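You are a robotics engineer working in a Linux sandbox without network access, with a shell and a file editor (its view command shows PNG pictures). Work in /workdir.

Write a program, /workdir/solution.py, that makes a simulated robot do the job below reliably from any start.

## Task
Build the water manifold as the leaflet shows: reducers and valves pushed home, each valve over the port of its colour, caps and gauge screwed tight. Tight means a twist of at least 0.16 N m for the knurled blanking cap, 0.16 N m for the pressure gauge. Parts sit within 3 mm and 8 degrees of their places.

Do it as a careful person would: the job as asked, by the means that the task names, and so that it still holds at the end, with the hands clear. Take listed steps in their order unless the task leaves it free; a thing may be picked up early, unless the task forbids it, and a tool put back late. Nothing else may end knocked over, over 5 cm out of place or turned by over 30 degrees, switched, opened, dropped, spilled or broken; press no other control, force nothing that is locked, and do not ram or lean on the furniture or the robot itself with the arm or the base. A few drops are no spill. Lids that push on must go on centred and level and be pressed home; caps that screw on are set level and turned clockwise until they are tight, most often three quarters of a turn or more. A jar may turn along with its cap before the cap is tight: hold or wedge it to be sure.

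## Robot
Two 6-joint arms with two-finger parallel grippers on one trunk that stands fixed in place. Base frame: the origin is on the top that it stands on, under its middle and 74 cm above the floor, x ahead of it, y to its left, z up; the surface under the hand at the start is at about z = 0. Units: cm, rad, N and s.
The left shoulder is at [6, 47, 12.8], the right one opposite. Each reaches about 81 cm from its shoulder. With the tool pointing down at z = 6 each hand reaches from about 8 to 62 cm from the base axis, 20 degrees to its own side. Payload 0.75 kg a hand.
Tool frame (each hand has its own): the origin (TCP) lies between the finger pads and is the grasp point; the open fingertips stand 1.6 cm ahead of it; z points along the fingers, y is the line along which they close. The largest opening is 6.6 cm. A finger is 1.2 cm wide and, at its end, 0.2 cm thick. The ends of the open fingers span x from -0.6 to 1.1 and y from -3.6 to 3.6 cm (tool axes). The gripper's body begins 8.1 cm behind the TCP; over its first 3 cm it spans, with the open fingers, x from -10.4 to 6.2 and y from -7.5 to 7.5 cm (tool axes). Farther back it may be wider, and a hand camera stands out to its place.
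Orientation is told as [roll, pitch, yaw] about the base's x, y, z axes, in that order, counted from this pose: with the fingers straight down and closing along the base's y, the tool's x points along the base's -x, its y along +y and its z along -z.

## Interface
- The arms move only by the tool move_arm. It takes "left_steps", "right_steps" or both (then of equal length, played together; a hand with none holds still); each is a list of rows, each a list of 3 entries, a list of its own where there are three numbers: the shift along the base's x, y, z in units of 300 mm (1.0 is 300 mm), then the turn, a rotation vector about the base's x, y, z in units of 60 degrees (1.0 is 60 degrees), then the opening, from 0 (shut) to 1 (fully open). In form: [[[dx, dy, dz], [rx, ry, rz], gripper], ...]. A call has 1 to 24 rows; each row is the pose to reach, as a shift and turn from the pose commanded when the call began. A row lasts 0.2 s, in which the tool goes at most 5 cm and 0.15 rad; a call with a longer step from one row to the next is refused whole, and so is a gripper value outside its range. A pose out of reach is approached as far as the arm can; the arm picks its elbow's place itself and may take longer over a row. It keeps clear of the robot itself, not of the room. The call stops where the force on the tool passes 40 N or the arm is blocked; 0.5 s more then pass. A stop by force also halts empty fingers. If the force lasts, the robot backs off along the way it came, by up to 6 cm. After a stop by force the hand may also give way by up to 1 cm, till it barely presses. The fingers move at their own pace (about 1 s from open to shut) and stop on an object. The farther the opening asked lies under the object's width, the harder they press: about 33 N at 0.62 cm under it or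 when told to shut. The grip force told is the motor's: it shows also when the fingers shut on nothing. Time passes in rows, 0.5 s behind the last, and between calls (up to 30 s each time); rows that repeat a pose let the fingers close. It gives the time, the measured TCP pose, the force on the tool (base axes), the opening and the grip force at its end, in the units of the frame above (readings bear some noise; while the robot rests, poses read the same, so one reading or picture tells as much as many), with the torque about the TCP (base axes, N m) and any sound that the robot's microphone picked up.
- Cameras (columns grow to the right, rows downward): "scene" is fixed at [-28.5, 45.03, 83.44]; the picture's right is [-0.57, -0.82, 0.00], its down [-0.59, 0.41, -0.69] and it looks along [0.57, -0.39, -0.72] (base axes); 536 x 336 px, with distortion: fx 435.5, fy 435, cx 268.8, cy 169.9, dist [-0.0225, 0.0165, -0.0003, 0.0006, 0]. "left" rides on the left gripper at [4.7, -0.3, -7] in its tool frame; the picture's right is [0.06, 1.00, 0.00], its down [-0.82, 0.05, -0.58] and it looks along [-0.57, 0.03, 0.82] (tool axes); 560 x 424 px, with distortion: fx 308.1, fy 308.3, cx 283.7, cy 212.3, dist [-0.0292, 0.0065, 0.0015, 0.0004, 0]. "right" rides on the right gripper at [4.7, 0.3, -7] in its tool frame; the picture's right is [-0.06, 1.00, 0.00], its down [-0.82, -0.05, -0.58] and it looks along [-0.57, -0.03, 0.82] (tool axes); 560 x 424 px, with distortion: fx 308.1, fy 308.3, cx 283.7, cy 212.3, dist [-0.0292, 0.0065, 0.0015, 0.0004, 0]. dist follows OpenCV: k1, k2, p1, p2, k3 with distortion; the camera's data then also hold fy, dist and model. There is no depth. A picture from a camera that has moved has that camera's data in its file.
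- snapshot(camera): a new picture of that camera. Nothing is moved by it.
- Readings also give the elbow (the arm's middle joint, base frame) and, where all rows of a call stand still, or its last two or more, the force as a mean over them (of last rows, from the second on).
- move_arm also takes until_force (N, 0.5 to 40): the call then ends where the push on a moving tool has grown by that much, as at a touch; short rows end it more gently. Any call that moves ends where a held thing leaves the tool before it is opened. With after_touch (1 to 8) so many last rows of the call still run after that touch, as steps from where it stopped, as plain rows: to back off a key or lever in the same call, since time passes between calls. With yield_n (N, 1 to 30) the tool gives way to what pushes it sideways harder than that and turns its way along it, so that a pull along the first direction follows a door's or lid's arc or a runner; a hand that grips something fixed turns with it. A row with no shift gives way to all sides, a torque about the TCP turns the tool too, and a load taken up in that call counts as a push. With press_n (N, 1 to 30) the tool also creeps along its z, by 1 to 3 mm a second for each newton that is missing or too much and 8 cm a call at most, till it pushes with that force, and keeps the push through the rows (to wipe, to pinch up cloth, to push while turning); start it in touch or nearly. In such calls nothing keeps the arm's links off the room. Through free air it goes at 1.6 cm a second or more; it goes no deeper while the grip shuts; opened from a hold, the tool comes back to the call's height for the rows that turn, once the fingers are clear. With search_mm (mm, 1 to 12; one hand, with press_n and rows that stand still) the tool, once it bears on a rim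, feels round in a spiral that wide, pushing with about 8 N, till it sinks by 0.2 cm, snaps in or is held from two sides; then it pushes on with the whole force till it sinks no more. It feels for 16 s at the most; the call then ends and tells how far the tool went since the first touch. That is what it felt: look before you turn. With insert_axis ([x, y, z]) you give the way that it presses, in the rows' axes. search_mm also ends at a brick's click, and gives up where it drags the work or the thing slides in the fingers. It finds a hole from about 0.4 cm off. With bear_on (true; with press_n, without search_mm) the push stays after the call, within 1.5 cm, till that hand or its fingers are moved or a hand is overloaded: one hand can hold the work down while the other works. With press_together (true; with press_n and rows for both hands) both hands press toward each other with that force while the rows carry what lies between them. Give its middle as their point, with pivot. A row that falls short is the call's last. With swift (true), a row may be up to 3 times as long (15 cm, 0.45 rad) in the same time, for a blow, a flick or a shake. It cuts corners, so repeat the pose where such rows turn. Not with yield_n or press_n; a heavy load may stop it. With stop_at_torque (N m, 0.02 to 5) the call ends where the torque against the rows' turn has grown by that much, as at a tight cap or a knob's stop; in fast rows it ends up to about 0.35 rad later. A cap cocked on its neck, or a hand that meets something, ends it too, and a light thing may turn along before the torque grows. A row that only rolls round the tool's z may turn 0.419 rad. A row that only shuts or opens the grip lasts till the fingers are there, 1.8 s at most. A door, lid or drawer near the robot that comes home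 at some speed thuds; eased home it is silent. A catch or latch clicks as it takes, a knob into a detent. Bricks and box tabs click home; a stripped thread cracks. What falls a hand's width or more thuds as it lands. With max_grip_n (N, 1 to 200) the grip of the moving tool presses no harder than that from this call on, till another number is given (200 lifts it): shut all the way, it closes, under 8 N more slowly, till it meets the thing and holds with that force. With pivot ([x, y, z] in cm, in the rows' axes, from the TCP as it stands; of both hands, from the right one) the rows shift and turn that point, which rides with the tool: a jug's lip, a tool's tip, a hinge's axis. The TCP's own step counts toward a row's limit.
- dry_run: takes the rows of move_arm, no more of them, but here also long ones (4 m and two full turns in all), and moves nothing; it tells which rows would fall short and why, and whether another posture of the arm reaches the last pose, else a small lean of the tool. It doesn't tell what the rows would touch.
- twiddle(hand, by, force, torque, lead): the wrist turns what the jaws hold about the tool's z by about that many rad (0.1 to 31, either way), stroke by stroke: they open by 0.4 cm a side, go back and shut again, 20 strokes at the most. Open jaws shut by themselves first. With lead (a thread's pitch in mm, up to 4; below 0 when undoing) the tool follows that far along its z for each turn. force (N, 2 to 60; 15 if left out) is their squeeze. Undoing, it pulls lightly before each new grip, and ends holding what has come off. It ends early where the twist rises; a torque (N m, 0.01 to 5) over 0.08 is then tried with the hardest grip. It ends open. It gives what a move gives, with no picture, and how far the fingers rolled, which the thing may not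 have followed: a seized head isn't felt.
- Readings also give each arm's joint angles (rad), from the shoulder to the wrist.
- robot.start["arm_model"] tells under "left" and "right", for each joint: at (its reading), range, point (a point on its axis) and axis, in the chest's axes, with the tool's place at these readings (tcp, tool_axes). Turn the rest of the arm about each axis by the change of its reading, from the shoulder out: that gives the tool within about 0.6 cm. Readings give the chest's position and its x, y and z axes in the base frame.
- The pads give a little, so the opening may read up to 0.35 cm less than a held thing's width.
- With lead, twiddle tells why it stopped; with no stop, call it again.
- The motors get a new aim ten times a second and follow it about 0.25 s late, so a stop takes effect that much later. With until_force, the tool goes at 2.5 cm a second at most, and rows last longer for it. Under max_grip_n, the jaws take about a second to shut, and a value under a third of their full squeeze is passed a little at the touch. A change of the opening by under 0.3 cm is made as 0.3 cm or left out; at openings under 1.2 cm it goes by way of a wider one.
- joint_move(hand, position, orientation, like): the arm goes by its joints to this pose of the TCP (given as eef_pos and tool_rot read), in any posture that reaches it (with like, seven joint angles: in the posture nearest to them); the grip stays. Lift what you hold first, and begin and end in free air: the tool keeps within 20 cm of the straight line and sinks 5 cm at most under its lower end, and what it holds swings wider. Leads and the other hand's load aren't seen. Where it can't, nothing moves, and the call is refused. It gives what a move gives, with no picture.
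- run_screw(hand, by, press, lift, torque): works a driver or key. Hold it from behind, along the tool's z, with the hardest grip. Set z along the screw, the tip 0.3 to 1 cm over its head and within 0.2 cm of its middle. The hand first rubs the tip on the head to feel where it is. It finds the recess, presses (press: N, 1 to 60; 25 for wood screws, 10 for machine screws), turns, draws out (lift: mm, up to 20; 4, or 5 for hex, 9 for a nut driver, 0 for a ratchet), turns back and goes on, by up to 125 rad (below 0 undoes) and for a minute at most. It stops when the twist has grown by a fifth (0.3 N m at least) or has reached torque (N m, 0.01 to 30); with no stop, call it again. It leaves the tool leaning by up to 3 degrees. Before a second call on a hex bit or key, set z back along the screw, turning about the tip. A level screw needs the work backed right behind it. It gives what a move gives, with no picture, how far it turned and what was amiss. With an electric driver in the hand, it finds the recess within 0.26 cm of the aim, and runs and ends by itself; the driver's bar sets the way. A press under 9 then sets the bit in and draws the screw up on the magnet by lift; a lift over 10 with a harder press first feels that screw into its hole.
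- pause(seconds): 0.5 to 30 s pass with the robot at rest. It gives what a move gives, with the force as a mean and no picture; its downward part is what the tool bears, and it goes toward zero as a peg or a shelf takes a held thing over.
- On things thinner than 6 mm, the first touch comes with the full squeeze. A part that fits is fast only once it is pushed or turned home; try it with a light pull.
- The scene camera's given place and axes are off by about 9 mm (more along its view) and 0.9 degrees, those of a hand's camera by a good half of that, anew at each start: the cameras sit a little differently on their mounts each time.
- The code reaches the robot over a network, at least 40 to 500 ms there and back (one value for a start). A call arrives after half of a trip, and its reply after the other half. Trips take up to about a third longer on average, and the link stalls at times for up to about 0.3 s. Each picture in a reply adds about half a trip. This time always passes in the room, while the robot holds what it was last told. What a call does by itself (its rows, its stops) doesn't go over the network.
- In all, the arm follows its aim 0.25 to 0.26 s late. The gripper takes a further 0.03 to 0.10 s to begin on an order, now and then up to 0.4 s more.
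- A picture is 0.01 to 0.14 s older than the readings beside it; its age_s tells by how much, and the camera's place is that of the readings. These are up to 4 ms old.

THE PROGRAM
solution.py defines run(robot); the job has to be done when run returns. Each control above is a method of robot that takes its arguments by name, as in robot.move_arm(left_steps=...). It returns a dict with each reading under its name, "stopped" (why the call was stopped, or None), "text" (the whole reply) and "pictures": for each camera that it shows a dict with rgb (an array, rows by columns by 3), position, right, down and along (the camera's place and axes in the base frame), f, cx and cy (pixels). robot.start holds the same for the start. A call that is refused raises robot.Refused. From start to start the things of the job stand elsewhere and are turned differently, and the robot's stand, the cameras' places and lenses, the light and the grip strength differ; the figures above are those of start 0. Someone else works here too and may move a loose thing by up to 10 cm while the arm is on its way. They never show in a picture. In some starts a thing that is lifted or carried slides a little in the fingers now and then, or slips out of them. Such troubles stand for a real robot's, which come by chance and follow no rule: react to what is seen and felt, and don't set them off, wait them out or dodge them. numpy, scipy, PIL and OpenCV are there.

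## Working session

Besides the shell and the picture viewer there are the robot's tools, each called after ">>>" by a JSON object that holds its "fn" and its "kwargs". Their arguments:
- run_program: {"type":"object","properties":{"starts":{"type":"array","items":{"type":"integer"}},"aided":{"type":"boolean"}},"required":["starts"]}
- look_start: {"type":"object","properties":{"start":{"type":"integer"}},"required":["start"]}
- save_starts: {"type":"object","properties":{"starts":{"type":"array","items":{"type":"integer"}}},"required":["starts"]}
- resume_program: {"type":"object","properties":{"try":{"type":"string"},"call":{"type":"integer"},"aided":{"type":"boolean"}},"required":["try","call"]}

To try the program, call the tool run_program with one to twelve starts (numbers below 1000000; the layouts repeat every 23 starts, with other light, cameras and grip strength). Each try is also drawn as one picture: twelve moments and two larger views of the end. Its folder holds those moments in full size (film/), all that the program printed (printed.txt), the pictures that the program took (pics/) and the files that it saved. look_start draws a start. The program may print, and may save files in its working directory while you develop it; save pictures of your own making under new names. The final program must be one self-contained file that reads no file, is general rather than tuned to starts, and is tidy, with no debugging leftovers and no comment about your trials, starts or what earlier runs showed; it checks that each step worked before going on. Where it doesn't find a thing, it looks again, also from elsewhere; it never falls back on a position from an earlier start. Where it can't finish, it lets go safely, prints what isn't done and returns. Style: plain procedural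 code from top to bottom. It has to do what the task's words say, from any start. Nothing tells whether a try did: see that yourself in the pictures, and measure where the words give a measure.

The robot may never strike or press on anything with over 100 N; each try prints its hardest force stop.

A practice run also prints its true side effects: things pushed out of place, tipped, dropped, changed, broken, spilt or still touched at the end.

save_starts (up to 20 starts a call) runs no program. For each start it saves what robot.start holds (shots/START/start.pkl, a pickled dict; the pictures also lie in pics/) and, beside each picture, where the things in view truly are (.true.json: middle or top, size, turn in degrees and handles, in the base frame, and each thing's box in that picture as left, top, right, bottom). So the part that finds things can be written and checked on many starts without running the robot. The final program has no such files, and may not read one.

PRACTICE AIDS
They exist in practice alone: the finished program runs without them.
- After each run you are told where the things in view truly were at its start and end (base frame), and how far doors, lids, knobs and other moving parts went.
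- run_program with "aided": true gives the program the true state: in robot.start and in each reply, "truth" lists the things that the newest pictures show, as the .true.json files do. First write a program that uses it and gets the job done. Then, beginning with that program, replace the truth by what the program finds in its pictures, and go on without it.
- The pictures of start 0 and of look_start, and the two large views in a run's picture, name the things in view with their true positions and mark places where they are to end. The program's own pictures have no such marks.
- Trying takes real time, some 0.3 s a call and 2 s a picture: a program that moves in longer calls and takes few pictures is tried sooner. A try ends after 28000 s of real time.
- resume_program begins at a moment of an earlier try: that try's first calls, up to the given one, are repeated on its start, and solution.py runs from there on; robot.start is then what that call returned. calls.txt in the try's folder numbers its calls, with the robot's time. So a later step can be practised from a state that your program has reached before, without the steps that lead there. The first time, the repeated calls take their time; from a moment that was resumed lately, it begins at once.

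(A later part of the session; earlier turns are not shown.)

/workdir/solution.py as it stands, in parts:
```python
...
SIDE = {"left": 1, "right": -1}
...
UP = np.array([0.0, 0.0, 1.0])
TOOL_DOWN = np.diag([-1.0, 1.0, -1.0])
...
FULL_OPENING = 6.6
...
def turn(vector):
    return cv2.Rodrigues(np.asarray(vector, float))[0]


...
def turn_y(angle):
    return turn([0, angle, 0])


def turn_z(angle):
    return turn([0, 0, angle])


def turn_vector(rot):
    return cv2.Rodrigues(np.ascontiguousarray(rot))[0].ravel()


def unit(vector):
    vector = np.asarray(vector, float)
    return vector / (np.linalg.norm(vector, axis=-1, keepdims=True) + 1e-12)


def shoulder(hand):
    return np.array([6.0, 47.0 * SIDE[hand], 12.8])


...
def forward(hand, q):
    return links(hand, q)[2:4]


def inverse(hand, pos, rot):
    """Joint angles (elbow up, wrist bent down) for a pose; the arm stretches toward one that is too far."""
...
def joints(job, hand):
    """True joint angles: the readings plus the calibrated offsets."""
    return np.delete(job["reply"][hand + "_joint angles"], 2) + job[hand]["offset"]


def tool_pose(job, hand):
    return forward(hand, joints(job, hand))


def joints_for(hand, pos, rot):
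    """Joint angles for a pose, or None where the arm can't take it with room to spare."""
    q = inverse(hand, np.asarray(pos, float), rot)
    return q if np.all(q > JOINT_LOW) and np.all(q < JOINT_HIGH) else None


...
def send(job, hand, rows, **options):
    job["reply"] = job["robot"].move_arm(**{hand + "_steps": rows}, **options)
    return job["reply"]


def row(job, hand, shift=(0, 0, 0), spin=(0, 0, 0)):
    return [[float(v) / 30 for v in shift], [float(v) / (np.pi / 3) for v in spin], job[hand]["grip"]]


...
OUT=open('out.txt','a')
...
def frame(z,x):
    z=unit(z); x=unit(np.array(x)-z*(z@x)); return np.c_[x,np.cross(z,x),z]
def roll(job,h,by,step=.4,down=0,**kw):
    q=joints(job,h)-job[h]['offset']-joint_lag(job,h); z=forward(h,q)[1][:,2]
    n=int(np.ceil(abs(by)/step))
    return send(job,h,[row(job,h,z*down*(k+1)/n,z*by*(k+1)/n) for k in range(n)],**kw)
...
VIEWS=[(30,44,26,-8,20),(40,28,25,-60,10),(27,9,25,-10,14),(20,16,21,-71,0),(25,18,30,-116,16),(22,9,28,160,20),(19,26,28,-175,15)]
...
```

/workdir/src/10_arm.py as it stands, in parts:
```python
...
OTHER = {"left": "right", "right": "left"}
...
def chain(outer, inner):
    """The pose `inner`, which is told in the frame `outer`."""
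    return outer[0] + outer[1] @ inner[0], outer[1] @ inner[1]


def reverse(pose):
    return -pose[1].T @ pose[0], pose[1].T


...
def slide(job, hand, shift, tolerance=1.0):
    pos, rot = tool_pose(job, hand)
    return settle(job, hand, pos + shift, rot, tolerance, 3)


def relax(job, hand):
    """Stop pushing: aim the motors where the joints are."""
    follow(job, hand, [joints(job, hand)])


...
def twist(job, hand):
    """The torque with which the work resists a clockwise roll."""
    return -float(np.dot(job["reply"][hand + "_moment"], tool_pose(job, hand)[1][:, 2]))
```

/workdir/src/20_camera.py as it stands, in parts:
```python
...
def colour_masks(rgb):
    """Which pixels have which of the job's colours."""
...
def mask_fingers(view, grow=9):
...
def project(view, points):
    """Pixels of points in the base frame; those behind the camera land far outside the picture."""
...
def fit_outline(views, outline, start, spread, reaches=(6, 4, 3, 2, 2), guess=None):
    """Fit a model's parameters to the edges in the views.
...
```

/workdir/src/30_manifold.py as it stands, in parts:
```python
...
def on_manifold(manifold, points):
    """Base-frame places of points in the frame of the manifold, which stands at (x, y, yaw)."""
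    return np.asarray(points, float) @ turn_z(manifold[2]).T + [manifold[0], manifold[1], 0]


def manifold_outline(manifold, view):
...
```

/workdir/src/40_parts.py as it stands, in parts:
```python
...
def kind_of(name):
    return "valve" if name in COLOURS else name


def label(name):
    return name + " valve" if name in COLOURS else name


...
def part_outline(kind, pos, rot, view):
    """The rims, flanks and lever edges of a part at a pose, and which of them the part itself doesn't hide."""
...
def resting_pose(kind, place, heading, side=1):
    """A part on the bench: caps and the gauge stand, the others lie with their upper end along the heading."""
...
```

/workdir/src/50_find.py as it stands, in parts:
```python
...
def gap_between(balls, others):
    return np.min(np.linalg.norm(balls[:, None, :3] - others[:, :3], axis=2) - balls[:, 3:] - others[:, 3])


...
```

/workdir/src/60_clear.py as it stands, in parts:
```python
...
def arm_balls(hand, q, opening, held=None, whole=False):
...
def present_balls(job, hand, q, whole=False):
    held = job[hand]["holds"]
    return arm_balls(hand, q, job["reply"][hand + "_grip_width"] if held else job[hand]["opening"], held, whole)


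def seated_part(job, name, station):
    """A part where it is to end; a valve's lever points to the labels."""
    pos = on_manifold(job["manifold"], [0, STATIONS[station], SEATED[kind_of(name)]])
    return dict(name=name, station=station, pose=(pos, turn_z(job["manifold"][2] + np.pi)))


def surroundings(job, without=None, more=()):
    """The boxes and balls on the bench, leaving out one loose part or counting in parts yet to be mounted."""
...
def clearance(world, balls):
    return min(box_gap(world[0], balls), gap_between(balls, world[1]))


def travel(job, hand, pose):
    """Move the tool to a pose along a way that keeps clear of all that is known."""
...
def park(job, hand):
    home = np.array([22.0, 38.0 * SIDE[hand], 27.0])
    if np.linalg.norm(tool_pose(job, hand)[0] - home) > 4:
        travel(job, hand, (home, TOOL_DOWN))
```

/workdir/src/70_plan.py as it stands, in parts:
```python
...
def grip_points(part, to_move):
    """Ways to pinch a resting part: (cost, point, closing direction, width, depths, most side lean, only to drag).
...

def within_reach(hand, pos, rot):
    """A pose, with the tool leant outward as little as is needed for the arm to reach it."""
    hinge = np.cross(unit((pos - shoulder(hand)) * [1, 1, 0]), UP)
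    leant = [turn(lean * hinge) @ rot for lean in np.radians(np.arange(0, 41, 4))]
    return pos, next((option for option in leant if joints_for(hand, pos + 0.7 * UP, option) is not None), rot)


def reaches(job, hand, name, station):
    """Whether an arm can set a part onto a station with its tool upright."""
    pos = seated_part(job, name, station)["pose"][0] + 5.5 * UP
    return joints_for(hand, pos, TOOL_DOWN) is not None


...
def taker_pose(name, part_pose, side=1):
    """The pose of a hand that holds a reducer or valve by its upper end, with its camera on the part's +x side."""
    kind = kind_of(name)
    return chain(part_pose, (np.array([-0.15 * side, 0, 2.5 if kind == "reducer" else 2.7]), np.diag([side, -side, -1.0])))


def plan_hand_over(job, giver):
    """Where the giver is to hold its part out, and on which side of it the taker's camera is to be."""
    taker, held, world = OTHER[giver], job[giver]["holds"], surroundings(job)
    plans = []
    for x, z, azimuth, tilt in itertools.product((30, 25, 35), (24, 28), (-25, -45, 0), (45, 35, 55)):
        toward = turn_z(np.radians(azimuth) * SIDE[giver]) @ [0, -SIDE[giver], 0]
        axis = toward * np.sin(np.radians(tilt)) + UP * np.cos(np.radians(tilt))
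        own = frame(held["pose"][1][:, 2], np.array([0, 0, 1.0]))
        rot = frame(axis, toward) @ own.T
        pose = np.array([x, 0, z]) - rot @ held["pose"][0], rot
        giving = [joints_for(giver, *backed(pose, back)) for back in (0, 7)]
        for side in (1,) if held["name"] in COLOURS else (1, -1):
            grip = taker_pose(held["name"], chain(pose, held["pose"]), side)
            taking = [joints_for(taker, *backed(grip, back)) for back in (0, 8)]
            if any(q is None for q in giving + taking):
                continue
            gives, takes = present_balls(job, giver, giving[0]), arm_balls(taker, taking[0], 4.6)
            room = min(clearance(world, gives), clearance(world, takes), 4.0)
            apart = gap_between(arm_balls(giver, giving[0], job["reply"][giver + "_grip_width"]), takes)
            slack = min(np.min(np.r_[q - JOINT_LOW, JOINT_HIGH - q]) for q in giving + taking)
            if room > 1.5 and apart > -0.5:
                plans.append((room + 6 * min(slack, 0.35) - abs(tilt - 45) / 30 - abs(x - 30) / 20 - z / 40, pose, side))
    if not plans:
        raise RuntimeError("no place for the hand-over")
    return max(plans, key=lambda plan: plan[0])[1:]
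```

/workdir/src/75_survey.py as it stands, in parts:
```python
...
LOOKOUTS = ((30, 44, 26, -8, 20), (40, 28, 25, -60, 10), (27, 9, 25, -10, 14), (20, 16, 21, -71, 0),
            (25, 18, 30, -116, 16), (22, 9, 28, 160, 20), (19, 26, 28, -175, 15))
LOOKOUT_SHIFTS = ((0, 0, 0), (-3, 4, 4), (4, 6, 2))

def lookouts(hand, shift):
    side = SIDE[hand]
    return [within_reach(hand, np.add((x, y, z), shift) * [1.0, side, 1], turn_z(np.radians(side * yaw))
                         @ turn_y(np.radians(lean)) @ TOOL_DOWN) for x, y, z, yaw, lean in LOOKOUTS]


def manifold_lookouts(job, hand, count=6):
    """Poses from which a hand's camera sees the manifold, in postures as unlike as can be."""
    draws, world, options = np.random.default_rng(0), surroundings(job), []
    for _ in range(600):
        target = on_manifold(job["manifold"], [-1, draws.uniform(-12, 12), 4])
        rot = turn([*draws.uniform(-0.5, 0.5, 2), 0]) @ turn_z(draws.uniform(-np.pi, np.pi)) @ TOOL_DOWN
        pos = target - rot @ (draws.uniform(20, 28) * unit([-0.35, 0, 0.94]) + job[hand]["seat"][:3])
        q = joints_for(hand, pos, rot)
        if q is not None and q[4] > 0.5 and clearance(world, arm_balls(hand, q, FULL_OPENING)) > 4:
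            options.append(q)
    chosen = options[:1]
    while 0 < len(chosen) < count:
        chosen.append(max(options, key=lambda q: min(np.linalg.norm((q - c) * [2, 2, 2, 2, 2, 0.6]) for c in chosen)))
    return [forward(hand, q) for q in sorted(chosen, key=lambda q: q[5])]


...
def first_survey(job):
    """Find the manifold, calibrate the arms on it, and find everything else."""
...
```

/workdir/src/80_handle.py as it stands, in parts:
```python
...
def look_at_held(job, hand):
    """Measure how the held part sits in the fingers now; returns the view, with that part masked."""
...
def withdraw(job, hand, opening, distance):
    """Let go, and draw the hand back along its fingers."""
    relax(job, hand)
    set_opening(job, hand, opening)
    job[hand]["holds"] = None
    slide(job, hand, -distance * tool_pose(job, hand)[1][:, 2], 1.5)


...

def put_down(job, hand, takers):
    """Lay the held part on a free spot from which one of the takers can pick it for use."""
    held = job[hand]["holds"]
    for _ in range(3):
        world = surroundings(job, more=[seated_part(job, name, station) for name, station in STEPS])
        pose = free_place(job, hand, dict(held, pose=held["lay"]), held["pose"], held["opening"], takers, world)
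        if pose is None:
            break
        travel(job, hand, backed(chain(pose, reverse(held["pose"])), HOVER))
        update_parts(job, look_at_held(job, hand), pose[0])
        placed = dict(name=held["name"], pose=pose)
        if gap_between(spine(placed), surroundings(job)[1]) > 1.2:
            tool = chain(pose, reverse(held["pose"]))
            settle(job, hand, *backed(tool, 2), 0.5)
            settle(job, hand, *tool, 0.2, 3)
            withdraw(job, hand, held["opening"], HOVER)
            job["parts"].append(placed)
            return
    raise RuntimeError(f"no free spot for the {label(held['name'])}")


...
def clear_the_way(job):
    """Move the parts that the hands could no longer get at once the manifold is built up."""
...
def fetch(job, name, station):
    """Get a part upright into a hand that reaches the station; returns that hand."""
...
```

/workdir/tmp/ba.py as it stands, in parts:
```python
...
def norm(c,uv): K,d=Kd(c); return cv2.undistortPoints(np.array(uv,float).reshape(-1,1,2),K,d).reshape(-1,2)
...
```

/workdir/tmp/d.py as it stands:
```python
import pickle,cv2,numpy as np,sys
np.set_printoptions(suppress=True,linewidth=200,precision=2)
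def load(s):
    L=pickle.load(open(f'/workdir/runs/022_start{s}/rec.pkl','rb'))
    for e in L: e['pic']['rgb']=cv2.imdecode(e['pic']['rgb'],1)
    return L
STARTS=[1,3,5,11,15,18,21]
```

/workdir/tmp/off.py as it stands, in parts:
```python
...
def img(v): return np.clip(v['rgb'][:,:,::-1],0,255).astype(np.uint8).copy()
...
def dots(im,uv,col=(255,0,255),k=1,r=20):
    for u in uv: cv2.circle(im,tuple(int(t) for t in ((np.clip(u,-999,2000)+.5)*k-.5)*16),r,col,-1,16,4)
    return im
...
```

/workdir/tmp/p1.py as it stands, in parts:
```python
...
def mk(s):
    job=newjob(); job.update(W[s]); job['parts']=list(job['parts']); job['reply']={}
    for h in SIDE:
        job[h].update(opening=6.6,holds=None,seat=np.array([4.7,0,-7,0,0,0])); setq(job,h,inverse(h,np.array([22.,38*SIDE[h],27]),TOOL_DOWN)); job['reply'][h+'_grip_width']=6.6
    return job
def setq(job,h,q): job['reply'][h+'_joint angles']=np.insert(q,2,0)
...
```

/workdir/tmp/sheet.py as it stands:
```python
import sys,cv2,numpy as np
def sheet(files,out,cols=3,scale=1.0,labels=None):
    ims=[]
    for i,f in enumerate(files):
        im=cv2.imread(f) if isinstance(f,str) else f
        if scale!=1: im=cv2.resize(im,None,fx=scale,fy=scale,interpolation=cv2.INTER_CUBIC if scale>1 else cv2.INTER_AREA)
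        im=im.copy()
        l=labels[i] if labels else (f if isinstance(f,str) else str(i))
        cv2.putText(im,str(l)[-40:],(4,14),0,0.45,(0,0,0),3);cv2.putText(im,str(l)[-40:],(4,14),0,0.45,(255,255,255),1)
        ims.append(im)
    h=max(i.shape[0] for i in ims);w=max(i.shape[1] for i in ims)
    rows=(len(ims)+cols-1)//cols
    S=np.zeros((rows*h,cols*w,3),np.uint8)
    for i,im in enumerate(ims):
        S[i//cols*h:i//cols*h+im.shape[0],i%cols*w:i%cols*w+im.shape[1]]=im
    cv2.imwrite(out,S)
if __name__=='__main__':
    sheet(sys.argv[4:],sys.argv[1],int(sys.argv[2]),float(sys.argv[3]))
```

```bash
cd /workdir; python - <<'E'
p='src/70_plan.py'; s=open(p).read()
a=s.index("def within_reach"); b=s.index("def reaches(")
s=s[:a]+'''def within_reach(hand, pose, pivot):
    """A tool pose, leant about a point toward the shoulder as little as is needed for the arm to reach it."""
    hinge = np.cross(unit((pivot - shoulder(hand)) * [1, 1, 0]), UP)
    leant = [chain((pivot, turn(lean * hinge)), (pose[0] - pivot, pose[1])) for lean in np.radians(np.arange(0, 31, 3))]
    return next((option for option in leant if joints_for(hand, option[0] + 0.7 * UP, option[1]) is not None), pose)


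'''+s[b:]
open(p,'w').write(s)
p='src/75_survey.py'; s=open(p).read()
a=s.index("def lookouts"); b=s.index("def manifold_lookouts")
s=s[:a]+'''def lookouts(hand, shift):
    side = SIDE[hand]
    poses = [(np.add((x, y, z), shift) * [1.0, side, 1], turn_z(np.radians(side * yaw)) @ turn_y(np.radians(lean)) @ TOOL_DOWN)
             for x, y, z, yaw, lean in LOOKOUTS]
    return [within_reach(hand, pose, pose[0]) for pose in poses]


'''+s[b:]
open(p,'w').write(s)
E
cat > src/85_mount.py <<'E'


# ---------------------------------------------------------------- mounting

BOTTOM = dict(gauge=-1.6, reducer=-3.7, valve=-2.78, cap=-0.8)
STROKE = 5.5
TIGHT = 0.25  # N m; well over the 0.16 that is asked, since the readings are rough


def upright(job, hand, foot, wound=False):
    """The tool pose that has the held part upright with its lower end at a point.

    A valve's lever points to the labels; a wound wrist has a whole stroke before it.
    """
    name, (pos, rot) = job[hand]["holds"]["name"], job[hand]["holds"]["pose"]
    kind = kind_of(name)
    own = frame(rot[:, 2] if kind in LYING else -UP, rot[:, 0] if kind == "valve" else np.array([1.0, 0, 0]))
    tool = turn_z(job["manifold"][2] + np.pi) @ own.T
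    if wound:
        tool = wound_back(hand, foot + 2 * UP)
    return foot - tool @ (pos + BOTTOM[kind] * rot[:, 2]), tool


def wound_back(hand, pos):
    """The axes of an upright tool at a place, with the last joint turned back by half a stroke."""
    q = inverse(hand, pos, TOOL_DOWN)
    return forward(hand, np.r_[q[:5], SIDE[hand] * STROKE / 2])[1]


def top_part(job, station):
    return next((part for part in job["mounted"][::-1] if part["station"] == station), None)


def known_mouth(job, station):
    """The middle of the port, stud, reducer or valve that takes the next part at a station."""
    below = top_part(job, station)
    if below:
        return below["pose"][0] + SHAPES[kind_of(below["name"])][-1][1] * below["pose"][1][:, 2]
    return on_manifold(job["manifold"], [0, STATIONS[station], STUD_TOP if station == "stud" else RING_TOP])


def locate_mounted(job, view, part, kind=None):
    below = [other for other in job["mounted"] if other["station"] == part["station"] and other is not part]
    floor = part["pose"][0][2] - 3 if below else RING_TOP * (part["name"] == "reducer")
    return locate(view, part["name"], part["pose"], np.eye(3), [0.3, 0.3, 0.15], [0.7, 0.7, 4], kind, floor)


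def seen_mouth(job, view, station):
    """The mouth of a station as a view shows it, or None."""
    below = top_part(job, station)
    if below:
        (pos, rot), sureness = locate_mounted(job, view, below)
        return pos + SHAPES[kind_of(below["name"])][-1][1] * rot[:, 2] if sureness > SURE else None

    def outline(values, view):
        points, tangents, visible = manifold_outline(values, view)
        return points + values[3] * UP, tangents, visible & (np.linalg.norm((points - mouth)[:, :2], axis=1) < 11)

    mouth = known_mouth(job, station)
    values, share, met = fit_outline([view], outline, np.r_[job["manifold"], 0], np.array([0.3, 0.3, 0.005, 0.15]), (9, 5, 3, 2, 2))
    return on_manifold(values, [0, STATIONS[station], mouth[2] + values[3]]) if share > SURE and met > 30 else None


def line_up(job, hand, station):
    """Bring the held part's lower end close over the mouth of a station; returns that mouth."""
    name, mouth = job[hand]["holds"]["name"], known_mouth(job, station)
    for aside in (3, -3, 4):
        foot = mouth + [-1, aside * SIDE[hand], 7 if name == "gauge" else 5]
        travel(job, hand, within_reach(hand, upright(job, hand, foot), mouth))
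        seen = seen_mouth(job, look_at_held(job, hand), station)
        if seen is not None:
            wound = kind_of(name) not in LYING
            travel(job, hand, upright(job, hand, seen + 2.2 * UP, wound))
            settle(job, hand, *upright(job, hand, seen + 0.5 * UP, wound), 0.09, 9)
            return seen
    raise RuntimeError(f"the place for the {label(name)} isn't seen")


def inspect(job, hand, part, kind=None):
    """Look at a mounted part from above and note its pose; tells whether it is seen at its place."""
    top = part["pose"][0] + SHAPES[kind or kind_of(part["name"])][-1][1] * UP
    set_opening(job, hand, FULL_OPENING)
    for aside in (0, 2 * SIDE[hand]):
        travel(job, hand, within_reach(hand, (top + [-1.5, aside, 6], TOOL_DOWN), top))
        pose, sureness = locate_mounted(job, look(job, hand), part, kind)
        if sureness > SURE:
            part["pose"] = pose
            return abs(pose[0][2] - SEATED[kind_of(part["name"])]) < 0.6
    return False


def plug_in(job, hand, station):
    """Set the held reducer or valve into its place and push it till it snaps home."""
    held = job[hand]["holds"]
    part = seated_part(job, held["name"], station)
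    job["heard"] = ""
    for _ in range(4):
        mouth = line_up(job, hand, station)
        inside = upright(job, hand, mouth)[0][2] - 0.6
        press(job, hand, 10, 8)
        if tool_pose(job, hand)[0][2] > inside:
            press(job, hand, 10, 8, search_mm=5)
        if tool_pose(job, hand)[0][2] < inside:
            break
        relax(job, hand)
        slide(job, hand, 3 * UP)
    else:
        raise RuntimeError(f"the {label(held['name'])} doesn't go in")
    for force in (20, 30, 30):
        if "snap" not in job["heard"]:
            press(job, hand, force, 7)
    job["mounted"].append(part)
    withdraw(job, hand, held["opening"], 4)
    inspect(job, hand, part)
    if "snap" not in job["heard"]:
        push_home(job, hand, part)


def push_home(job, hand, part):
    """Push on a part's upper end with the fingers shut, harder than a grip on it could."""
    top = known_mouth(job, part["station"])
    pos, rot = top + [0.27, 0, 1.6], TOOL_DOWN
    travel(job, hand, (pos + 2.5 * UP, rot))
    set_opening(job, hand, 0)
    settle(job, hand, pos + 0.4 * UP, rot)
    press(job, hand, 30, 10)
    for _ in range(4):
        if "snap" in job["heard"] or send(job, hand, [row(job, hand, -0.3 * UP)] * 2)["stopped"]:
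            break
    withdraw(job, hand, 0, 4)


def grip_again(job, hand, name, centre):
    """Open, turn the wrist back, and take hold of the cap or gauge anew."""
    width = 2 * SHAPES[name][0][2]
    pos = np.r_[centre[:2], SEATED[name] + 1.5]
    relax(job, hand)
    set_opening(job, hand, width + 1.6)
    if tool_pose(job, hand)[0][2] < pos[2] - 0.3 or np.linalg.norm(tool_pose(job, hand)[0][:2] - pos[:2]) > 0.4:
        settle(job, hand, pos, frame(-UP, tool_pose(job, hand)[1][:, 0]), 0.25)
    roll(job, hand, SIDE[hand] * joints(job, hand)[5] - STROKE / 2, 0.4)
    settle(job, hand, pos, wound_back(hand, pos))
    if not grip(job, hand, width):
        raise RuntimeError(f"the {name} isn't where it was set down")


def stroke_left(job, hand):
    return min(STROKE / 2 + SIDE[hand] * joints(job, hand)[5], STROKE)


def steady_twist(job, hand):
    send(job, hand, [row(job, hand)] * 5)
    return twist(job, hand)


def screw_on(job, hand, station):
    """Set the held cap or gauge on its thread and turn it till it is tight."""
    name = job[hand]["holds"]["name"]
    part = seated_part(job, name, station)
    mouth = line_up(job, hand, station)
    press(job, hand, 6, 8)
    for _ in range(8):
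        if roll(job, hand, stroke_left(job, hand), 0.23, stop_at_torque=0.1)["stopped"]:
            break
        grip_again(job, hand, name, mouth)
    grip_again(job, hand, name, mouth)
    for _ in range(20):
        roll(job, hand, 0.05, 0.05)
        if steady_twist(job, hand) > TIGHT:
            break
    job["mounted"].append(part)
    withdraw(job, hand, 2 * SHAPES[name][0][2] + 1.6, 4)
E
cat > src/90_run.py <<'E'


# ---------------------------------------------------------------- the job


def new_job(robot):
    unseen_bench = box([24.5, 0, 0], [12.5, 33, 8])
    job = dict(robot=robot, reply=robot.start, heard="", manifold=None, parts=[], mounted=[],
               scenery=STAND + [UNSEEN_LEAFLET, unseen_bench])
    for hand in SIDE:
        job[hand] = dict(offset=np.zeros(6), mount=np.zeros(6), gain=np.ones(3), holds=None, opening=FULL_OPENING)
    return job


def mount(job, name, station):
    hand = fetch(job, name, station)
    if kind_of(name) in LYING:
        plug_in(job, hand, station)
    else:
        screw_on(job, hand, station)


def run(robot):
    job = new_job(robot)
    first_survey(job)
    clear_the_way(job)
    for name, station in STEPS:
        mount(job, name, station)
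    for hand in SIDE:
        park(job, hand)
E
cat > tmp/dev.py <<'E'


# ======== development wrappers (not part of the program)
import time, pickle, traceback, inspect as _insp, os
np.set_printoptions(suppress=True,linewidth=220,precision=2)
T0=time.time(); OUT=open('out.txt','a'); DEPTH=[0]; JOB=[None]; CALLS=[0]; TRUTH=[[]]; PICS=[0]
def log(*a):
    j=JOB[0]; print('%4d %6.1f'%(CALLS[0],j['reply']['clock'] if j else 0),'  '*DEPTH[0]+' '.join(str(x) for x in a),file=OUT,flush=True)
def brief(x):
    if isinstance(x,dict):
        if 'robot' in x: return ''
        if 'rgb' in x: return 'view'
        if 'name' in x and 'pose' in x: return x['name']+str(np.round(x['pose'][0],1))
        if 'clock' in x: return 'STOP:'+x['stopped'][:90] if x['stopped'] else 'ok'
        return '{}'
    if isinstance(x,np.ndarray): return str(np.round(x,2)) if x.size<7 else ''
    if isinstance(x,(tuple,list)): return '('+','.join(brief(v) for v in x[:4])+')'
    if isinstance(x,(float,np.floating)): return '%.3f'%x
    return str(x)[:20] if not callable(x) else ''
def state(hand):
    j=JOB[0]; r=j['reply']; p,R=tool_pose(j,hand)
    return 'tcp %s z %s q5 %.2f F %s tw %.2f w %.2f %s'%(p,R[:2,2].round(3),joints(j,hand)[5],np.round(r[hand+'_contact_force']).astype(int),twist(j,hand),r[hand+'_grip_width'],r.get('heard') or '')
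def wrap(name,enter=False,st=False):
    f=globals()[name]
    def g(*a,**k):
        head=name+' '+' '.join(filter(None,[brief(x) for x in a]+['%s=%s'%(n,brief(v)) for n,v in k.items()]))
        c0=CALLS[0]
        if enter: log('>',head); DEPTH[0]+=1
        try: r=f(*a,**k)
        except Exception as e:
            log('!!',name,repr(e)[:200]); raise
        finally:
            if enter: DEPTH[0]-=1
        if not enter: log(head,'->',brief(r),'[%d]'%(CALLS[0]-c0),state(a[1]) if st else '')
        elif r is not None: log('<',name,brief(r))
        return r
    globals()[name]=g
class Spy:
    def __init__(s,robot): s.r=robot; s.start=robot.start
    def __getattr__(s,n):
        f=getattr(s.r,n)
        def g(**k):
            r=f(**k); CALLS[0]+=1
            if n=='snapshot': PICS[0]+=1; TRUTH[0]=r.get('truth',[])
            if r.get('stopped') or r.get('heard'): log('   reply:',r.get('stopped'),r.get('heard'))
            return r
        return g
_look=look; VIEWS=[]
def look(job,hand):
    v=_look(job,hand); os.makedirs('views',exist_ok=True); tag='%04d'%CALLS[0]; v['tag']=tag
    keep={k:x for k,x in v.items() if k not in('rgb','masks','fingers')}; keep['rgb']=cv2.imencode('.png',np.clip(v['rgb'][:,:,::-1],0,255).astype(np.uint8))[1]; keep['truth']=TRUTH[0]; keep['fits']=[]
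    v['keep']=keep; pickle.dump(keep,open('views/'+tag+'.pkl','wb'))
    return v
_locate=locate
def locate(view,name,pose,axes,shift,tilt,kind=None,floor=-9.0):
    r=_locate(view,name,pose,axes,shift,tilt,kind,floor); p=r[0]
    if 'keep' in view:
        view['keep']['fits'].append(dict(args=(name,pose,axes,shift,tilt,kind,floor),result=r,fingers=cv2.imencode('.png',view['fingers'])[1])); pickle.dump(view['keep'],open('views/'+view['tag']+'.pkl','wb'))
    T=sorted([t for t in TRUTH[0] if label(name) in t['name']],key=lambda t:np.linalg.norm(np.array(t['centre'])-p[0]))[:1]
    c=p[0]+(.63*p[1][:,0] if name in COLOURS else 0)
    log('locate',name,kind or '','sure %.2f'%r[1],'at',p[0],'moved',(p[0]-pose[0])@axes,np.degrees(turn_vector(p[1]@pose[1].T)@axes).round(1),'tilt %.1f yaw %.1f'%(np.degrees(np.arccos(p[1][2,2])),np.degrees(np.arctan2(p[1][1,0],p[1][0,0]))),*['| err %s tilt %s yaw %s'%(c-t['centre'],t['tilt'],t['yaw']) for t in T])
    return r
def checkpoint(job):
    os.makedirs('ck',exist_ok=True); pickle.dump({k:v for k,v in job.items() if k not in('robot','reply')},open('ck/%04d.pkl'%CALLS[0],'wb'))
for n in 'first_survey search clear_the_way relocate pick put_down hand_over fetch line_up plug_in push_home screw_on grip_again inspect withdraw mount'.split(): wrap(n,True)
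for n in 'settle press roll grip travel steady_twist'.split(): wrap(n,False,True)
for n in 'calibrate seen_mouth choose_grasp free_place plan_hand_over'.split(): wrap(n)
def ckwrap(name):
    f=globals()[name]
    def g(job,*a,**k): checkpoint(job); return f(job,*a,**k)
    globals()[name]=g
for n in 'mount plug_in screw_on hand_over clear_the_way'.split(): ckwrap(n)
_stock=take_stock
def take_stock(job,views):
    _stock(job,views); log('stock',job['manifold'],len(views),' '.join('%s(%.0f,%.0f)%.2f'%(p['name'][:3],*p['pose'][0][:2],p['score']) for p in job['parts']))
    for h in SIDE: log('  ',h,np.degrees(job[h]['offset']),job[h]['mount'][:3],np.degrees(job[h]['mount'][3:]))
_new=new_job
def new_job(robot):
    JOB[0]=_new(robot); return JOB[0]
def resumed(robot,path):
    job=JOB[0]=dict(pickle.load(open(path,'rb')),robot=Spy(robot),reply=robot.start); CALLS[0]=int(os.path.basename(path)[:4]); return job
_run=run
def run(robot):
    try: _run(Spy(robot))
    except Exception: log(traceback.format_exc()); print(traceback.format_exc()[-300:])
    log('end real %d pics %d'%(time.time()-T0,PICS[0]))
E
cat > mk.sh <<'E'
#!/bin/bash
# ./mk.sh [extra files]: build solution.py from src plus extras
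cd /workdir; cat src/*.py "$@" > solution.py; python -m py_compile solution.py && wc -l solution.py
E
chmod +x mk.sh
cat > tmp/p2.py <<'E'
# dry simulation of the whole plan with ideal motion and perception
from p1 import *
import off
G=off.__dict__
N=[0]
def follow(job,h,w,stride=3.5): setq(job,h,w[-1]); N[0]+=1
def set_opening(job,h,o): job[h]['opening']=min(o,6.6); job['reply'][h+'_grip_width']=min(o,6.6)
def settle(job,h,p,R,*a):
    q=inverse(h,p,R)
    if joints_for(h,p,R) is None and (not a or a[0]<1): print('   limit',h,p,q)
    setq(job,h,q); return 0
def grip(job,h,w): job['reply'][h+'_grip_width']=w; job[h]['opening']=0; return True
def tour(job,h,poses,cam):
    n=0
    for pose in poses:
        q=joints_for(h,*pose)
        if q is not None and clearance(surroundings(job),present_balls(job,h,q))>1.5: travel(job,h,pose); n+=1
    park(job,h); return n
def press(job,h,*a,**k):
    job['heard']='snap'; p,R=tool_pose(job,h); settle(job,h,p-UP*(1.2 if kind_of(job[h]['holds']['name']) in LYING else .3),R)
G.update(follow=follow,set_opening=set_opening,settle=settle,grip=grip,look=lambda j,h:None,find_again=lambda j,h,p:p,locate_resting=lambda v,p:(p['pose'],1),look_at_held=lambda j,h:None,update_parts=lambda *a:None,relax=lambda *a:None,
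  locate=lambda v,n,p,*a:(p,1),seen_mouth=lambda j,v,s:known_mouth(j,s),press=press,roll=lambda *a,**k:dict(stopped=1),steady_twist=lambda *a:1)
_pd=G['put_down']
def put_down(job,h,t): a=job[h]['holds']['lay'][0]; _pd(job,h,t); print('   moved',job['parts'][-1]['name'],a[:2].round(),job['parts'][-1]['pose'][0][:2],h,t)
G['put_down']=put_down
for s in map(int,sys.argv[1:]):
    job=mk(s); t0=time.time(); print(s,job['manifold'].round(1))
    try:
        j0=dict(job,manifold=None,parts=[],scenery=STAND+[UNSEEN_LEAFLET,box([24.5,0,0],[12.5,33,8])])
        o=[tour(j0,h,lookouts(h,LOOKOUT_SHIFTS[0]),0) for h in SIDE]+[tour(job,h,manifold_lookouts(job,h),0) for h in SIDE]
        clear_the_way(job)
        for n,st in STEPS:
            if not any(p['name']==n for p in job['parts']): job['mounted'].append(seated_part(job,n,st)); continue
            mount(job,n,st)
        for h in SIDE: park(job,h); set_opening(job,h,6.6)
        o+=[tour(job,h,lookouts(h,sh),0) for sh in LOOKOUT_SHIFTS for h in SIDE]
        print('   done',o,'%.0fs'%(time.time()-t0))
    except RuntimeError as e: print('   FAIL',len(job['mounted']),e)
E
cd tmp; (python p2.py 1 3 5 11 > o0.txt 2>&1 & python p2.py 15 18 21 0 > o1.txt 2>&1; wait); cat o0.txt o1.txt
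```

```text
1 [28.1 -1.4 -0. ]
   moved yellow [20. -5.] [  6. -28.] right ['right', 'left']
   moved gauge [36. 18.] [14.  0.] left ['right']
   moved reducer [ 8. 31.] [14.  0.] left ['right']
   moved reducer [45. 14.] [14.  0.] left ['right']
   moved red [ 41. -36.] [14.  0.] right ['left']
   moved cap [42.  3.] [14.  0.] left ['right']
   done [7, 7, 6, 6, 7, 7, 7, 7, 7, 7] 53s
3 [28.8 -0.8  0. ]
   moved green [21.  3.] [ 12. -18.] right ['right']
   moved reducer [35. 14.] [ 6. 28.] left ['left', 'right']
   moved red [  7. -28.] [14.  0.] right ['left']
   done [7, 7, 6, 6, 7, 7, 7, 7, 7, 7] 58s
5 [28.4  8.7 -0. ]
   FAIL 1 no place for the hand-over
11 [22.6 -5.7 -0. ]
   moved yellow [ 38. -45.] [36.  0.] right ['left']
   moved red [  2. -22.] [36.  0.] right ['left']
   done [7, 7, 6, 6, 7, 7, 7, 7, 7, 7] 32s
15 [17.5  9.4  0. ]
   moved reducer [ 8. 25.] [30.  2.] left ['right']
   moved yellow [36.  7.] [30.  4.] left ['right']
   done [7, 7, 6, 6, 7, 7, 7, 7, 7, 7] 40s
18 [28.4  8.7 -0. ]
   moved reducer [13. 23.] [10.  8.] left ['right']
   moved reducer [41. 11.] [10.  8.] left ['right']
   moved reducer [39. 23.] [10.  8.] left ['right']
   moved cap [ 32. -22.] [14.  0.] right ['left']
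   done [7, 7, 6, 6, 7, 7, 7, 7, 7, 7] 46s
21 [28.3 -0.7  0. ]
   moved reducer [29. 27.] [14.  0.] left ['right']
   moved reducer [40. 40.] [14.  0.] left ['right']
   moved blue [40.  6.] [14.  0.] left ['right']
   moved red [ 49. -29.] [14.  0.] right ['left']
   done [7, 7, 6, 6, 7, 7, 7, 7, 7, 7] 39s
0 [27.5 -1.8  0. ]
   moved cap [21. -2.] [ 12. -28.] right ['left', 'right']
   moved reducer [32. 27.] [14.  2.] left ['right']
   moved red [ 38. -47.] [14.  2.] right ['left']
   moved cap [ 12. -28.] [14.  2.] right ['left']
   done [7, 7, 6, 6, 7, 7, 7, 7, 7, 7] 46s
```

```bash
cd /workdir
./mk.sh tmp/dev.py; cat > tmp/p3.py <<'E'
from p1 import *
job=mk(5)
for kind,name in(('reducer','reducer'),('valve','blue')):
  for giver in SIDE:
    for flip in (1,-1):
      for side in ((1,-1) if kind=='valve' else (1,)):
        o=[]
        for pitch in (-42,-28,-14,0,14,28,42):
          part=dict(name=name,pose=resting_pose(kind,[30,0],0,side)); cost,point,closing,width,depths,most,drag=grip_points(part,False)[0 if flip>0 else 1]
          rot=frame(-UP,np.cross(closing,-UP))@turn_y(np.radians(pitch)); pose=point+rot@[-.3,0,depths[0]-1.6],rot
          job[giver]['holds']=dict(name=name,pose=chain(reverse(pose),part['pose'])); job['reply'][giver+'_grip_width']=width
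          try:
            p,sd=plan_hand_over(job,giver); g=taker_pose(name,chain(p,job[giver]['holds']['pose']),sd)
            o.append('%d:%.1f'%(pitch,gap_between(arm_balls(giver,inverse(giver,*p),width),arm_balls(OTHER[giver],inverse(OTHER[giver],*g),4.6))))
          except RuntimeError: o.append('%d:--'%pitch)
        job[giver]['holds']=None
        print(kind,giver,flip,side,o)
E
cd tmp; python p3.py
```

```text
1590 solution.py
reducer left 1 1 ['-42:--', '-28:--', '-14:0.3', '0:1.1', '14:1.6', '28:2.1', '42:2.5']
reducer left -1 1 ['-42:2.5', '-28:2.2', '-14:1.8', '0:1.3', '14:--', '28:--', '42:--']
reducer right 1 1 ['-42:--', '-28:--', '-14:0.3', '0:1.1', '14:1.6', '28:2.1', '42:2.5']
reducer right -1 1 ['-42:2.5', '-28:2.2', '-14:1.8', '0:1.3', '14:--', '28:--', '42:--']
valve left 1 1 ['-42:--', '-28:--', '-14:-0.2', '0:1.4', '14:1.6', '28:1.7', '42:1.7']
valve left 1 -1 ['-42:--', '-28:--', '-14:-0.2', '0:1.4', '14:1.6', '28:1.7', '42:1.7']
valve left -1 1 ['-42:1.7', '-28:1.7', '-14:1.6', '0:1.1', '14:--', '28:--', '42:--']
valve left -1 -1 ['-42:1.7', '-28:1.7', '-14:1.6', '0:1.1', '14:--', '28:--', '42:--']
valve right 1 1 ['-42:--', '-28:--', '-14:-0.2', '0:1.4', '14:1.6', '28:1.7', '42:1.7']
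valve right 1 -1 ['-42:--', '-28:--', '-14:-0.2', '0:1.4', '14:1.6', '28:1.7', '42:1.7']
valve right -1 1 ['-42:1.7', '-28:1.7', '-14:1.6', '0:1.1', '14:--', '28:--', '42:--']
valve right -1 -1 ['-42:1.7', '-28:1.7', '-14:1.6', '0:1.1', '14:--', '28:--', '42:--']
```

>>> {"fn": "run_program", "kwargs": {"starts": [11], "aided": true}}

```text
start 11: the program ran to its end; ended at 255 s after 100 calls; force stops 0; side effects: none; picture: runs/023_start11/film.png
truly, at the start (base frame, cm): copper reducer middle [35.4, -4.2, 1.1], turned 135.0 degrees; blue valve middle [31.3, -24.2, 1.2], turned -140.0 degrees; knurled blanking cap middle [21.6, 22.7, 0.8], turned 161.0 degrees; copper reducer middle [3.0, 13.1, 1.1], turned 127.0 degrees; green valve middle [7.7, -10.7, 1.2], turned 165.0 degrees; knurled blanking cap middle [10.7, 6.3, 0.8], turned 122.0 degrees; copper reducer middle [35.1, 20.1, 1.1], turned 74.0 degrees; yellow valve middle [38.5, -44.4, 1.2], turned 42.0 degrees; knurled blanking cap middle [28.7, -36.3, 0.8], turned -26.0 degrees; copper reducer middle [29.0, 23.4, 1.1], turned 111.0 degrees; red valve middle [3.6, -22.3, 1.2], turned -57.0 degrees; pressure gauge middle [11.0, -1.8, 1.6], turned 64.0 degrees; leaflet middle [55.8, -14.4, 13.3], turned -84.0 degrees
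truly, at the end (base frame, cm): copper reducer middle [35.4, -4.2, 1.1], turned 135.0 degrees; blue valve middle [31.3, -24.2, 1.2], turned -140.0 degrees; knurled blanking cap middle [21.6, 22.7, 0.8], turned 161.0 degrees; copper reducer middle [3.0, 13.1, 1.1], turned 127.0 degrees; green valve middle [7.7, -10.7, 1.2], turned 165.0 degrees; knurled blanking cap middle [10.7, 6.3, 0.8], turned 122.0 degrees; copper reducer middle [35.1, 20.1, 1.1], turned 74.0 degrees; yellow valve middle [38.5, -44.4, 1.2], turned 42.0 degrees; knurled blanking cap middle [28.7, -36.3, 0.8], turned -26.0 degrees; copper reducer middle [29.0, 23.4, 1.1], turned 111.0 degrees; red valve middle [2.3, -23.1, 1.2], turned -50.0 degrees; pressure gauge middle [6.0, -16.9, 1.6], turned -94.0 degrees; leaflet middle [55.8, -14.4, 13.3], turned -84.0 degrees
d, name, mouth)
    ~~~~~~~~~~^^^^^^^^^^^^^^^^^^^^^^^^
  File "solution.py", line 1533, in g
    try: r=f(*a,**k)
           ~^^^^^^^^
  File "solution.py", line 1446, in grip_again
    raise RuntimeError(f"the {name} isn't where it was set down")
RuntimeError: the gauge isn't where it was set down
```

```bash
cd /workdir/runs/023_start11; cut -c1-230 out.txt | grep -v "travel\|^  File\|^    [a-z~^]" | head -90; tail -3 calls.txt
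```

```text
   0    0.0 > first_survey 
  36   65.8   calibrate (view,view,view,view) -> 0.861 [0] 
  36   65.8   stock [22.72 -5.65 -0.  ] 14 gre(8,-10)0.90 yel(38,-45)0.90 blu(32,-24)0.87 red(2,-22)0.86 gau(11,-1)0.79 red(35,-4)0.77 cap(21,23)0.74 cap(20,-31)0.73 red(35,20)0.73 cap(28,-36)0.72 red(29,24)0.71 cap(11,7)0.65 red(
  36   65.8      left [-0.63 -0.3   0.58  1.73  1.06 -2.79] [ 0.32 -0.36  0.33] [-0.34 -0.24 -0.11]
  36   65.8      right [-1.3  -0.24 -0.07  4.01  1.43 -0.39] [-0.47 -0.7   0.43] [-0.01 -0.1   0.22]
  68  163.0   calibrate (view,view,view,view) -> 0.817 [0] 
  68  163.0   stock [22.72 -5.78 -0.  ] 14 gre(8,-10)0.90 yel(38,-45)0.89 red(2,-22)0.86 blu(32,-24)0.84 gau(11,-2)0.79 red(35,-4)0.75 cap(21,23)0.75 cap(20,-31)0.74 cap(28,-36)0.71 red(35,20)0.71 red(29,23)0.70 cap(11,7)0.63 red(
  68  163.0      left [-0.68  0.03  0.32  1.93  1.06 -2.72] [ 0.35 -0.33  0.31] [-0.3  -0.27 -0.09]
  68  163.0      right [-1.31 -0.31  0.02  3.94  1.49 -0.48] [-0.46 -0.71  0.45] [-0.02 -0.14  0.29]
  68  163.0 > clear_the_way 
  68  163.0   choose_grasp () {} True -> None [0] 
  68  163.0 > mount gauge stud
  68  163.0   > fetch gauge stud
  68  163.0     choose_grasp (gauge[10.8 -1.6  1.6]) (right) False -> (right,gauge[10.8 -1.6  1.6]) [0] 
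  68  163.0     > pick right gauge[10.8 -1.6  1.6] False
  71  198.0       locate gauge  sure 0.97 at [10.77 -1.45  1.63] moved [-0.03 -0.05  0.03] [0. 0. 0.] tilt 0.0 yaw -0.0 | err [-0.23  0.35  0.03] tilt 0 yaw 64.0
  72  200.2       settle right [10.77 -1.45 12.  ] 1.000 -> 0.792 [0] tcp [10.38 -2.07 11.48] z [-0.   -0.01] q5 0.69 F [  0 -10  -1] tw -0.04 w 6.60 
  73  202.5       settle right [10.77 -1.45  5.6 ] 0.300 -> 0.195 [1] tcp [10.68 -1.44  5.89] z [-0.01  0.  ] q5 0.69 F [1 1 5] tw -0.01 w 6.60 
  74  202.5       locate gauge  sure 0.67 at [10.8  -1.41  1.62] moved [ 0.03  0.04 -0.02] [0. 0. 0.] tilt 0.0 yaw -0.0 | err [-0.2   0.39  0.02] tilt 0 yaw 64.0
  75  204.9       settle right [10.8  -1.41  2.98] -> 0.115 [1] tcp [10.91 -1.4   3.03] z [0.   0.01] q5 0.68 F [0 3 4] tw -0.11 w 6.60 
  76  206.7       grip right 5.000 -> True [1] tcp [10.93 -1.47  2.98] z [0. 0.] q5 0.68 F [0 4 8] tw 0.00 w 4.86 
  77  208.4       settle right [10.93 -1.47  5.98] 1.000 3 -> 0.379 [1] tcp [11.03 -1.13  6.2 ] z [0.01 0.01] q5 0.67 F [ 1  2 -9] tw -0.00 w 4.86 
  78  210.5       settle right [11.03 -1.13 11.2 ] 1.500 3 -> 0.087 [1] tcp [11.04 -1.04 11.16] z [0.01 0.01] q5 0.67 F [ 0  3 -8] tw 0.06 w 4.86 
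  79  210.5       locate gauge  sure 0.70 at [10.99 -1.11  9.93] moved [ 0.14 -0.   -0.08] [0.4 0.7 0.1] tilt 0.3 yaw 0.2 | err [-0.31  0.39  0.03] tilt 1 yaw 64.0
  79  210.5     < pick True
  79  210.5   < fetch right
  79  210.5   > screw_on right stud
  79  210.5     > line_up right stud
  81  214.0       locate gauge  sure 0.71 at [ 21.84 -22.7   15.15] moved [-0.  0.  0.] [-0.1 -0.1 -0. ] tilt 0.8 yaw -44.6 | err [-0.36  0.3   0.15] tilt 1 yaw 19.0
  81  214.0       seen_mouth view stud -> None [0] 
  83  216.4       locate gauge  sure 0.66 at [ 21.85 -17.18  14.44] moved [ 0. -0. -0.] [0. 0. 0.] tilt 1.0 yaw -45.4 | err [-0.35  0.32  0.14] tilt 1 yaw 18.0
  83  216.4       seen_mouth view stud -> [ 22.69 -19.77   6.24] [0] 
  87  228.9       settle right [ 22.57 -19.87   9.63] 0.090 9 -> 0.045 [2] tcp [ 22.58 -19.87   9.64] z [0. 0.] q5 -2.74 F [ 2  3 -5] tw -0.07 w 4.86 
  87  228.9     < line_up [ 22.69 -19.77   6.24]
  88  231.2     press right 6 8 -> ok [1] tcp [ 22.94 -19.42   9.27] z [0.02 0.03] q5 -2.74 F [ 0  0 15] tw -0.00 w 4.86 
  89  239.2     roll right 5.491 0.230 stop_at_torque=0.100 -> ok [1] tcp [ 23.56 -19.63   9.19] z [0.01 0.03] q5 2.71 F [ 3  2 12] tw 0.00 w 4.86 
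  89  239.2     > grip_again right gauge [ 22.69 -19.77   6.24]
  97  248.4       settle right [ 22.69 -19.77   8.1 ] 0.250 -> 0.499 [6] tcp [ 23.1  -20.06   8.19] z [ 0. -0.] q5 2.74 F [10 -3  8] tw -0.13 w 6.60 
  98  252.2       roll right -5.493 0.400 -> ok [1] tcp [ 21.23 -19.73   7.13] z [-0.02 -0.01] q5 -2.74 F [-1  0 -4] tw 0.08 w 6.57 
  99  253.5       settle right [ 22.69 -19.77   8.1 ] -> 0.110 [1] tcp [ 22.71 -19.87   8.13] z [ 0.   -0.01] q5 -2.76 F [-1  0 -6] tw -0.05 w 6.57 
 100  255.2       grip right 5.000 -> False [1] tcp [ 22.73 -19.92   8.22] z [ 0. -0.] q5 -2.77 F [ 0  0 -4] tw 0.03 w 0.00 
 100  255.2       !! grip_again RuntimeError("the gauge isn't where it was set down")
 100  255.2     !! screw_on RuntimeError("the gauge isn't where it was set down")
 100  255.2   !! mount RuntimeError("the gauge isn't where it was set down")
 100  255.2 Traceback (most recent call last):
         ~~~~^^^^^^^^^^^^
                                               ~^^^^^^^^^^^^
           ~^^^^^^^^
                                               ~^^^^^^^^^^^^
           ~^^^^^^^^
           ~^^^^^^^^
RuntimeError: the gauge isn't where it was set down

 100  255.2 end real 637 pics 31
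98 252.2 s move_arm
99 253.5 s move_arm
100 255.2 s move_arm
```

View /workdir/runs/023_start11/film.png

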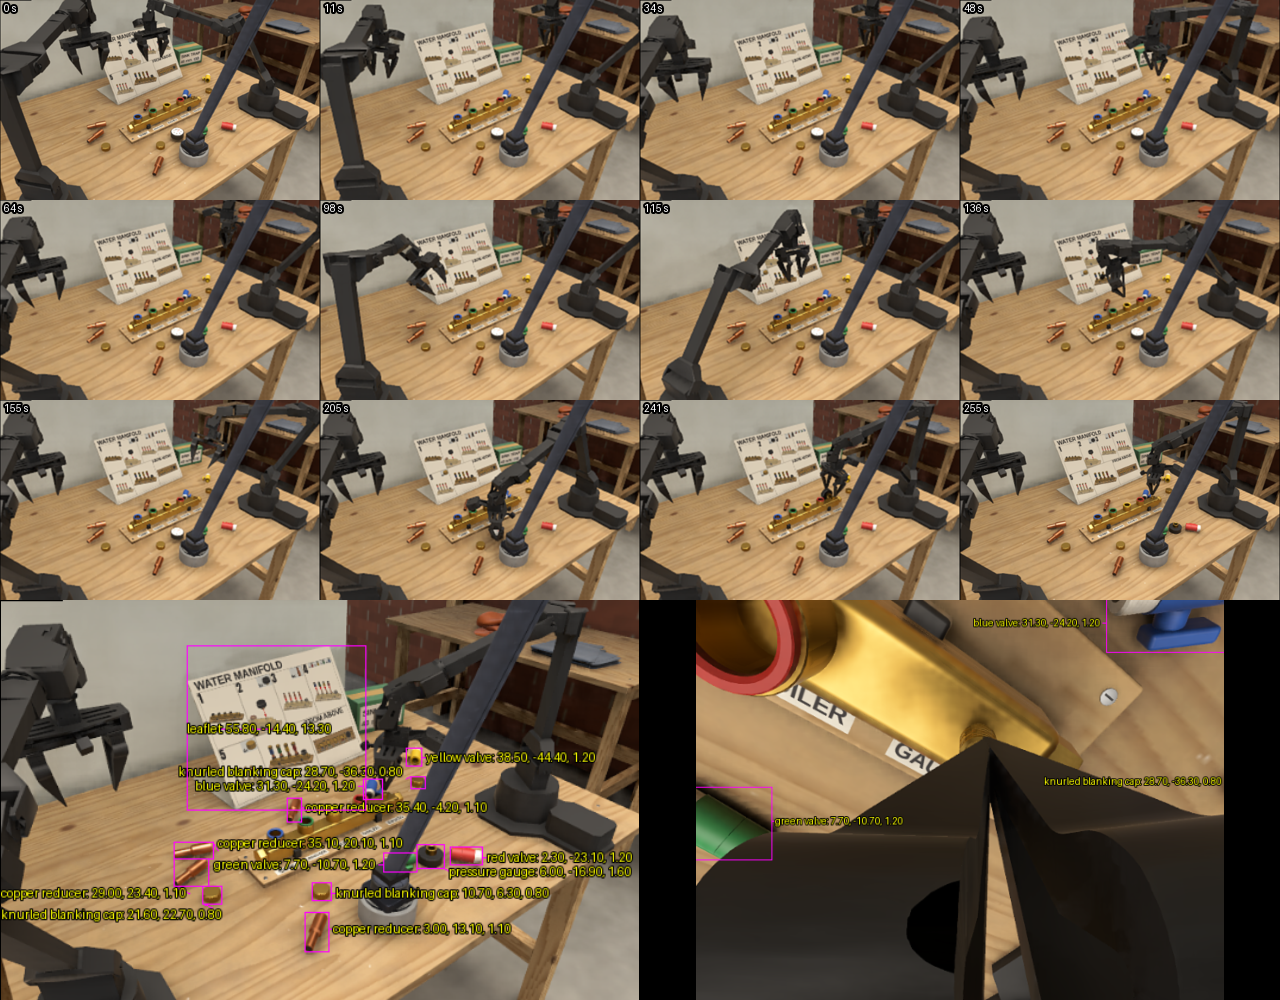

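```bash
cd /workdir/tmp; cat > vw.py <<'E'
from off import *
def getview(run,tag):
    k=pickle.load(open(glob.glob(f'/workdir/runs/{run}/views/{int(tag):04d}.pkl')[0],'rb')); v=dict(k); v['rgb']=cv2.imdecode(k['rgb'],1)[:,:,::-1].astype(np.float32)+.5; v['masks']=colour_masks(v['rgb']); mask_fingers(v); return v
def getjob(run,call):
    f=[f for f in sorted(glob.glob(f'/workdir/runs/{run}/ck/*.pkl')) if int(f[-8:-4])<=int(call)][-1]; return pickle.load(open(f,'rb'))
def drawfits(v,k=2,job=None,mask=False):
    im=cv2.resize(img(v),None,fx=k,fy=k,interpolation=cv2.INTER_CUBIC)
    for f in v['fits']:
        name=f['args'][0]; kind=f['args'][5] or kind_of(name); P,T,vis=part_outline(kind,*f['result'][0],v); dots(im,project(v,P[vis]),k=k,r=14)
    if job: P,T,vis=manifold_outline(job['manifold'],v); dots(im,project(v,P[vis]),(255,255,0),k=k,r=14)
    if mask: cv2.drawContours(im,cv2.findContours(cv2.resize(v['fingers'],None,fx=k,fy=k),cv2.RETR_LIST,cv2.CHAIN_APPROX_NONE)[0],-1,(0,255,0),1)
    return im
if __name__=='__main__':
    ims=[];L=[]
    for a in sys.argv[2:]:
        run,tags=a.split(':')
        for t in tags.split(','): v=getview(run,t); ims.append(drawfits(v,2,getjob(run,t),True)); L.append(run[4:]+':'+t)
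    n=int(sys.argv[1]); sheet(ims,'a.png',n,1400/1120/n,L)
E
python vw.py 2 023_start11:74,79,81,83
```

```text
(no output)
```

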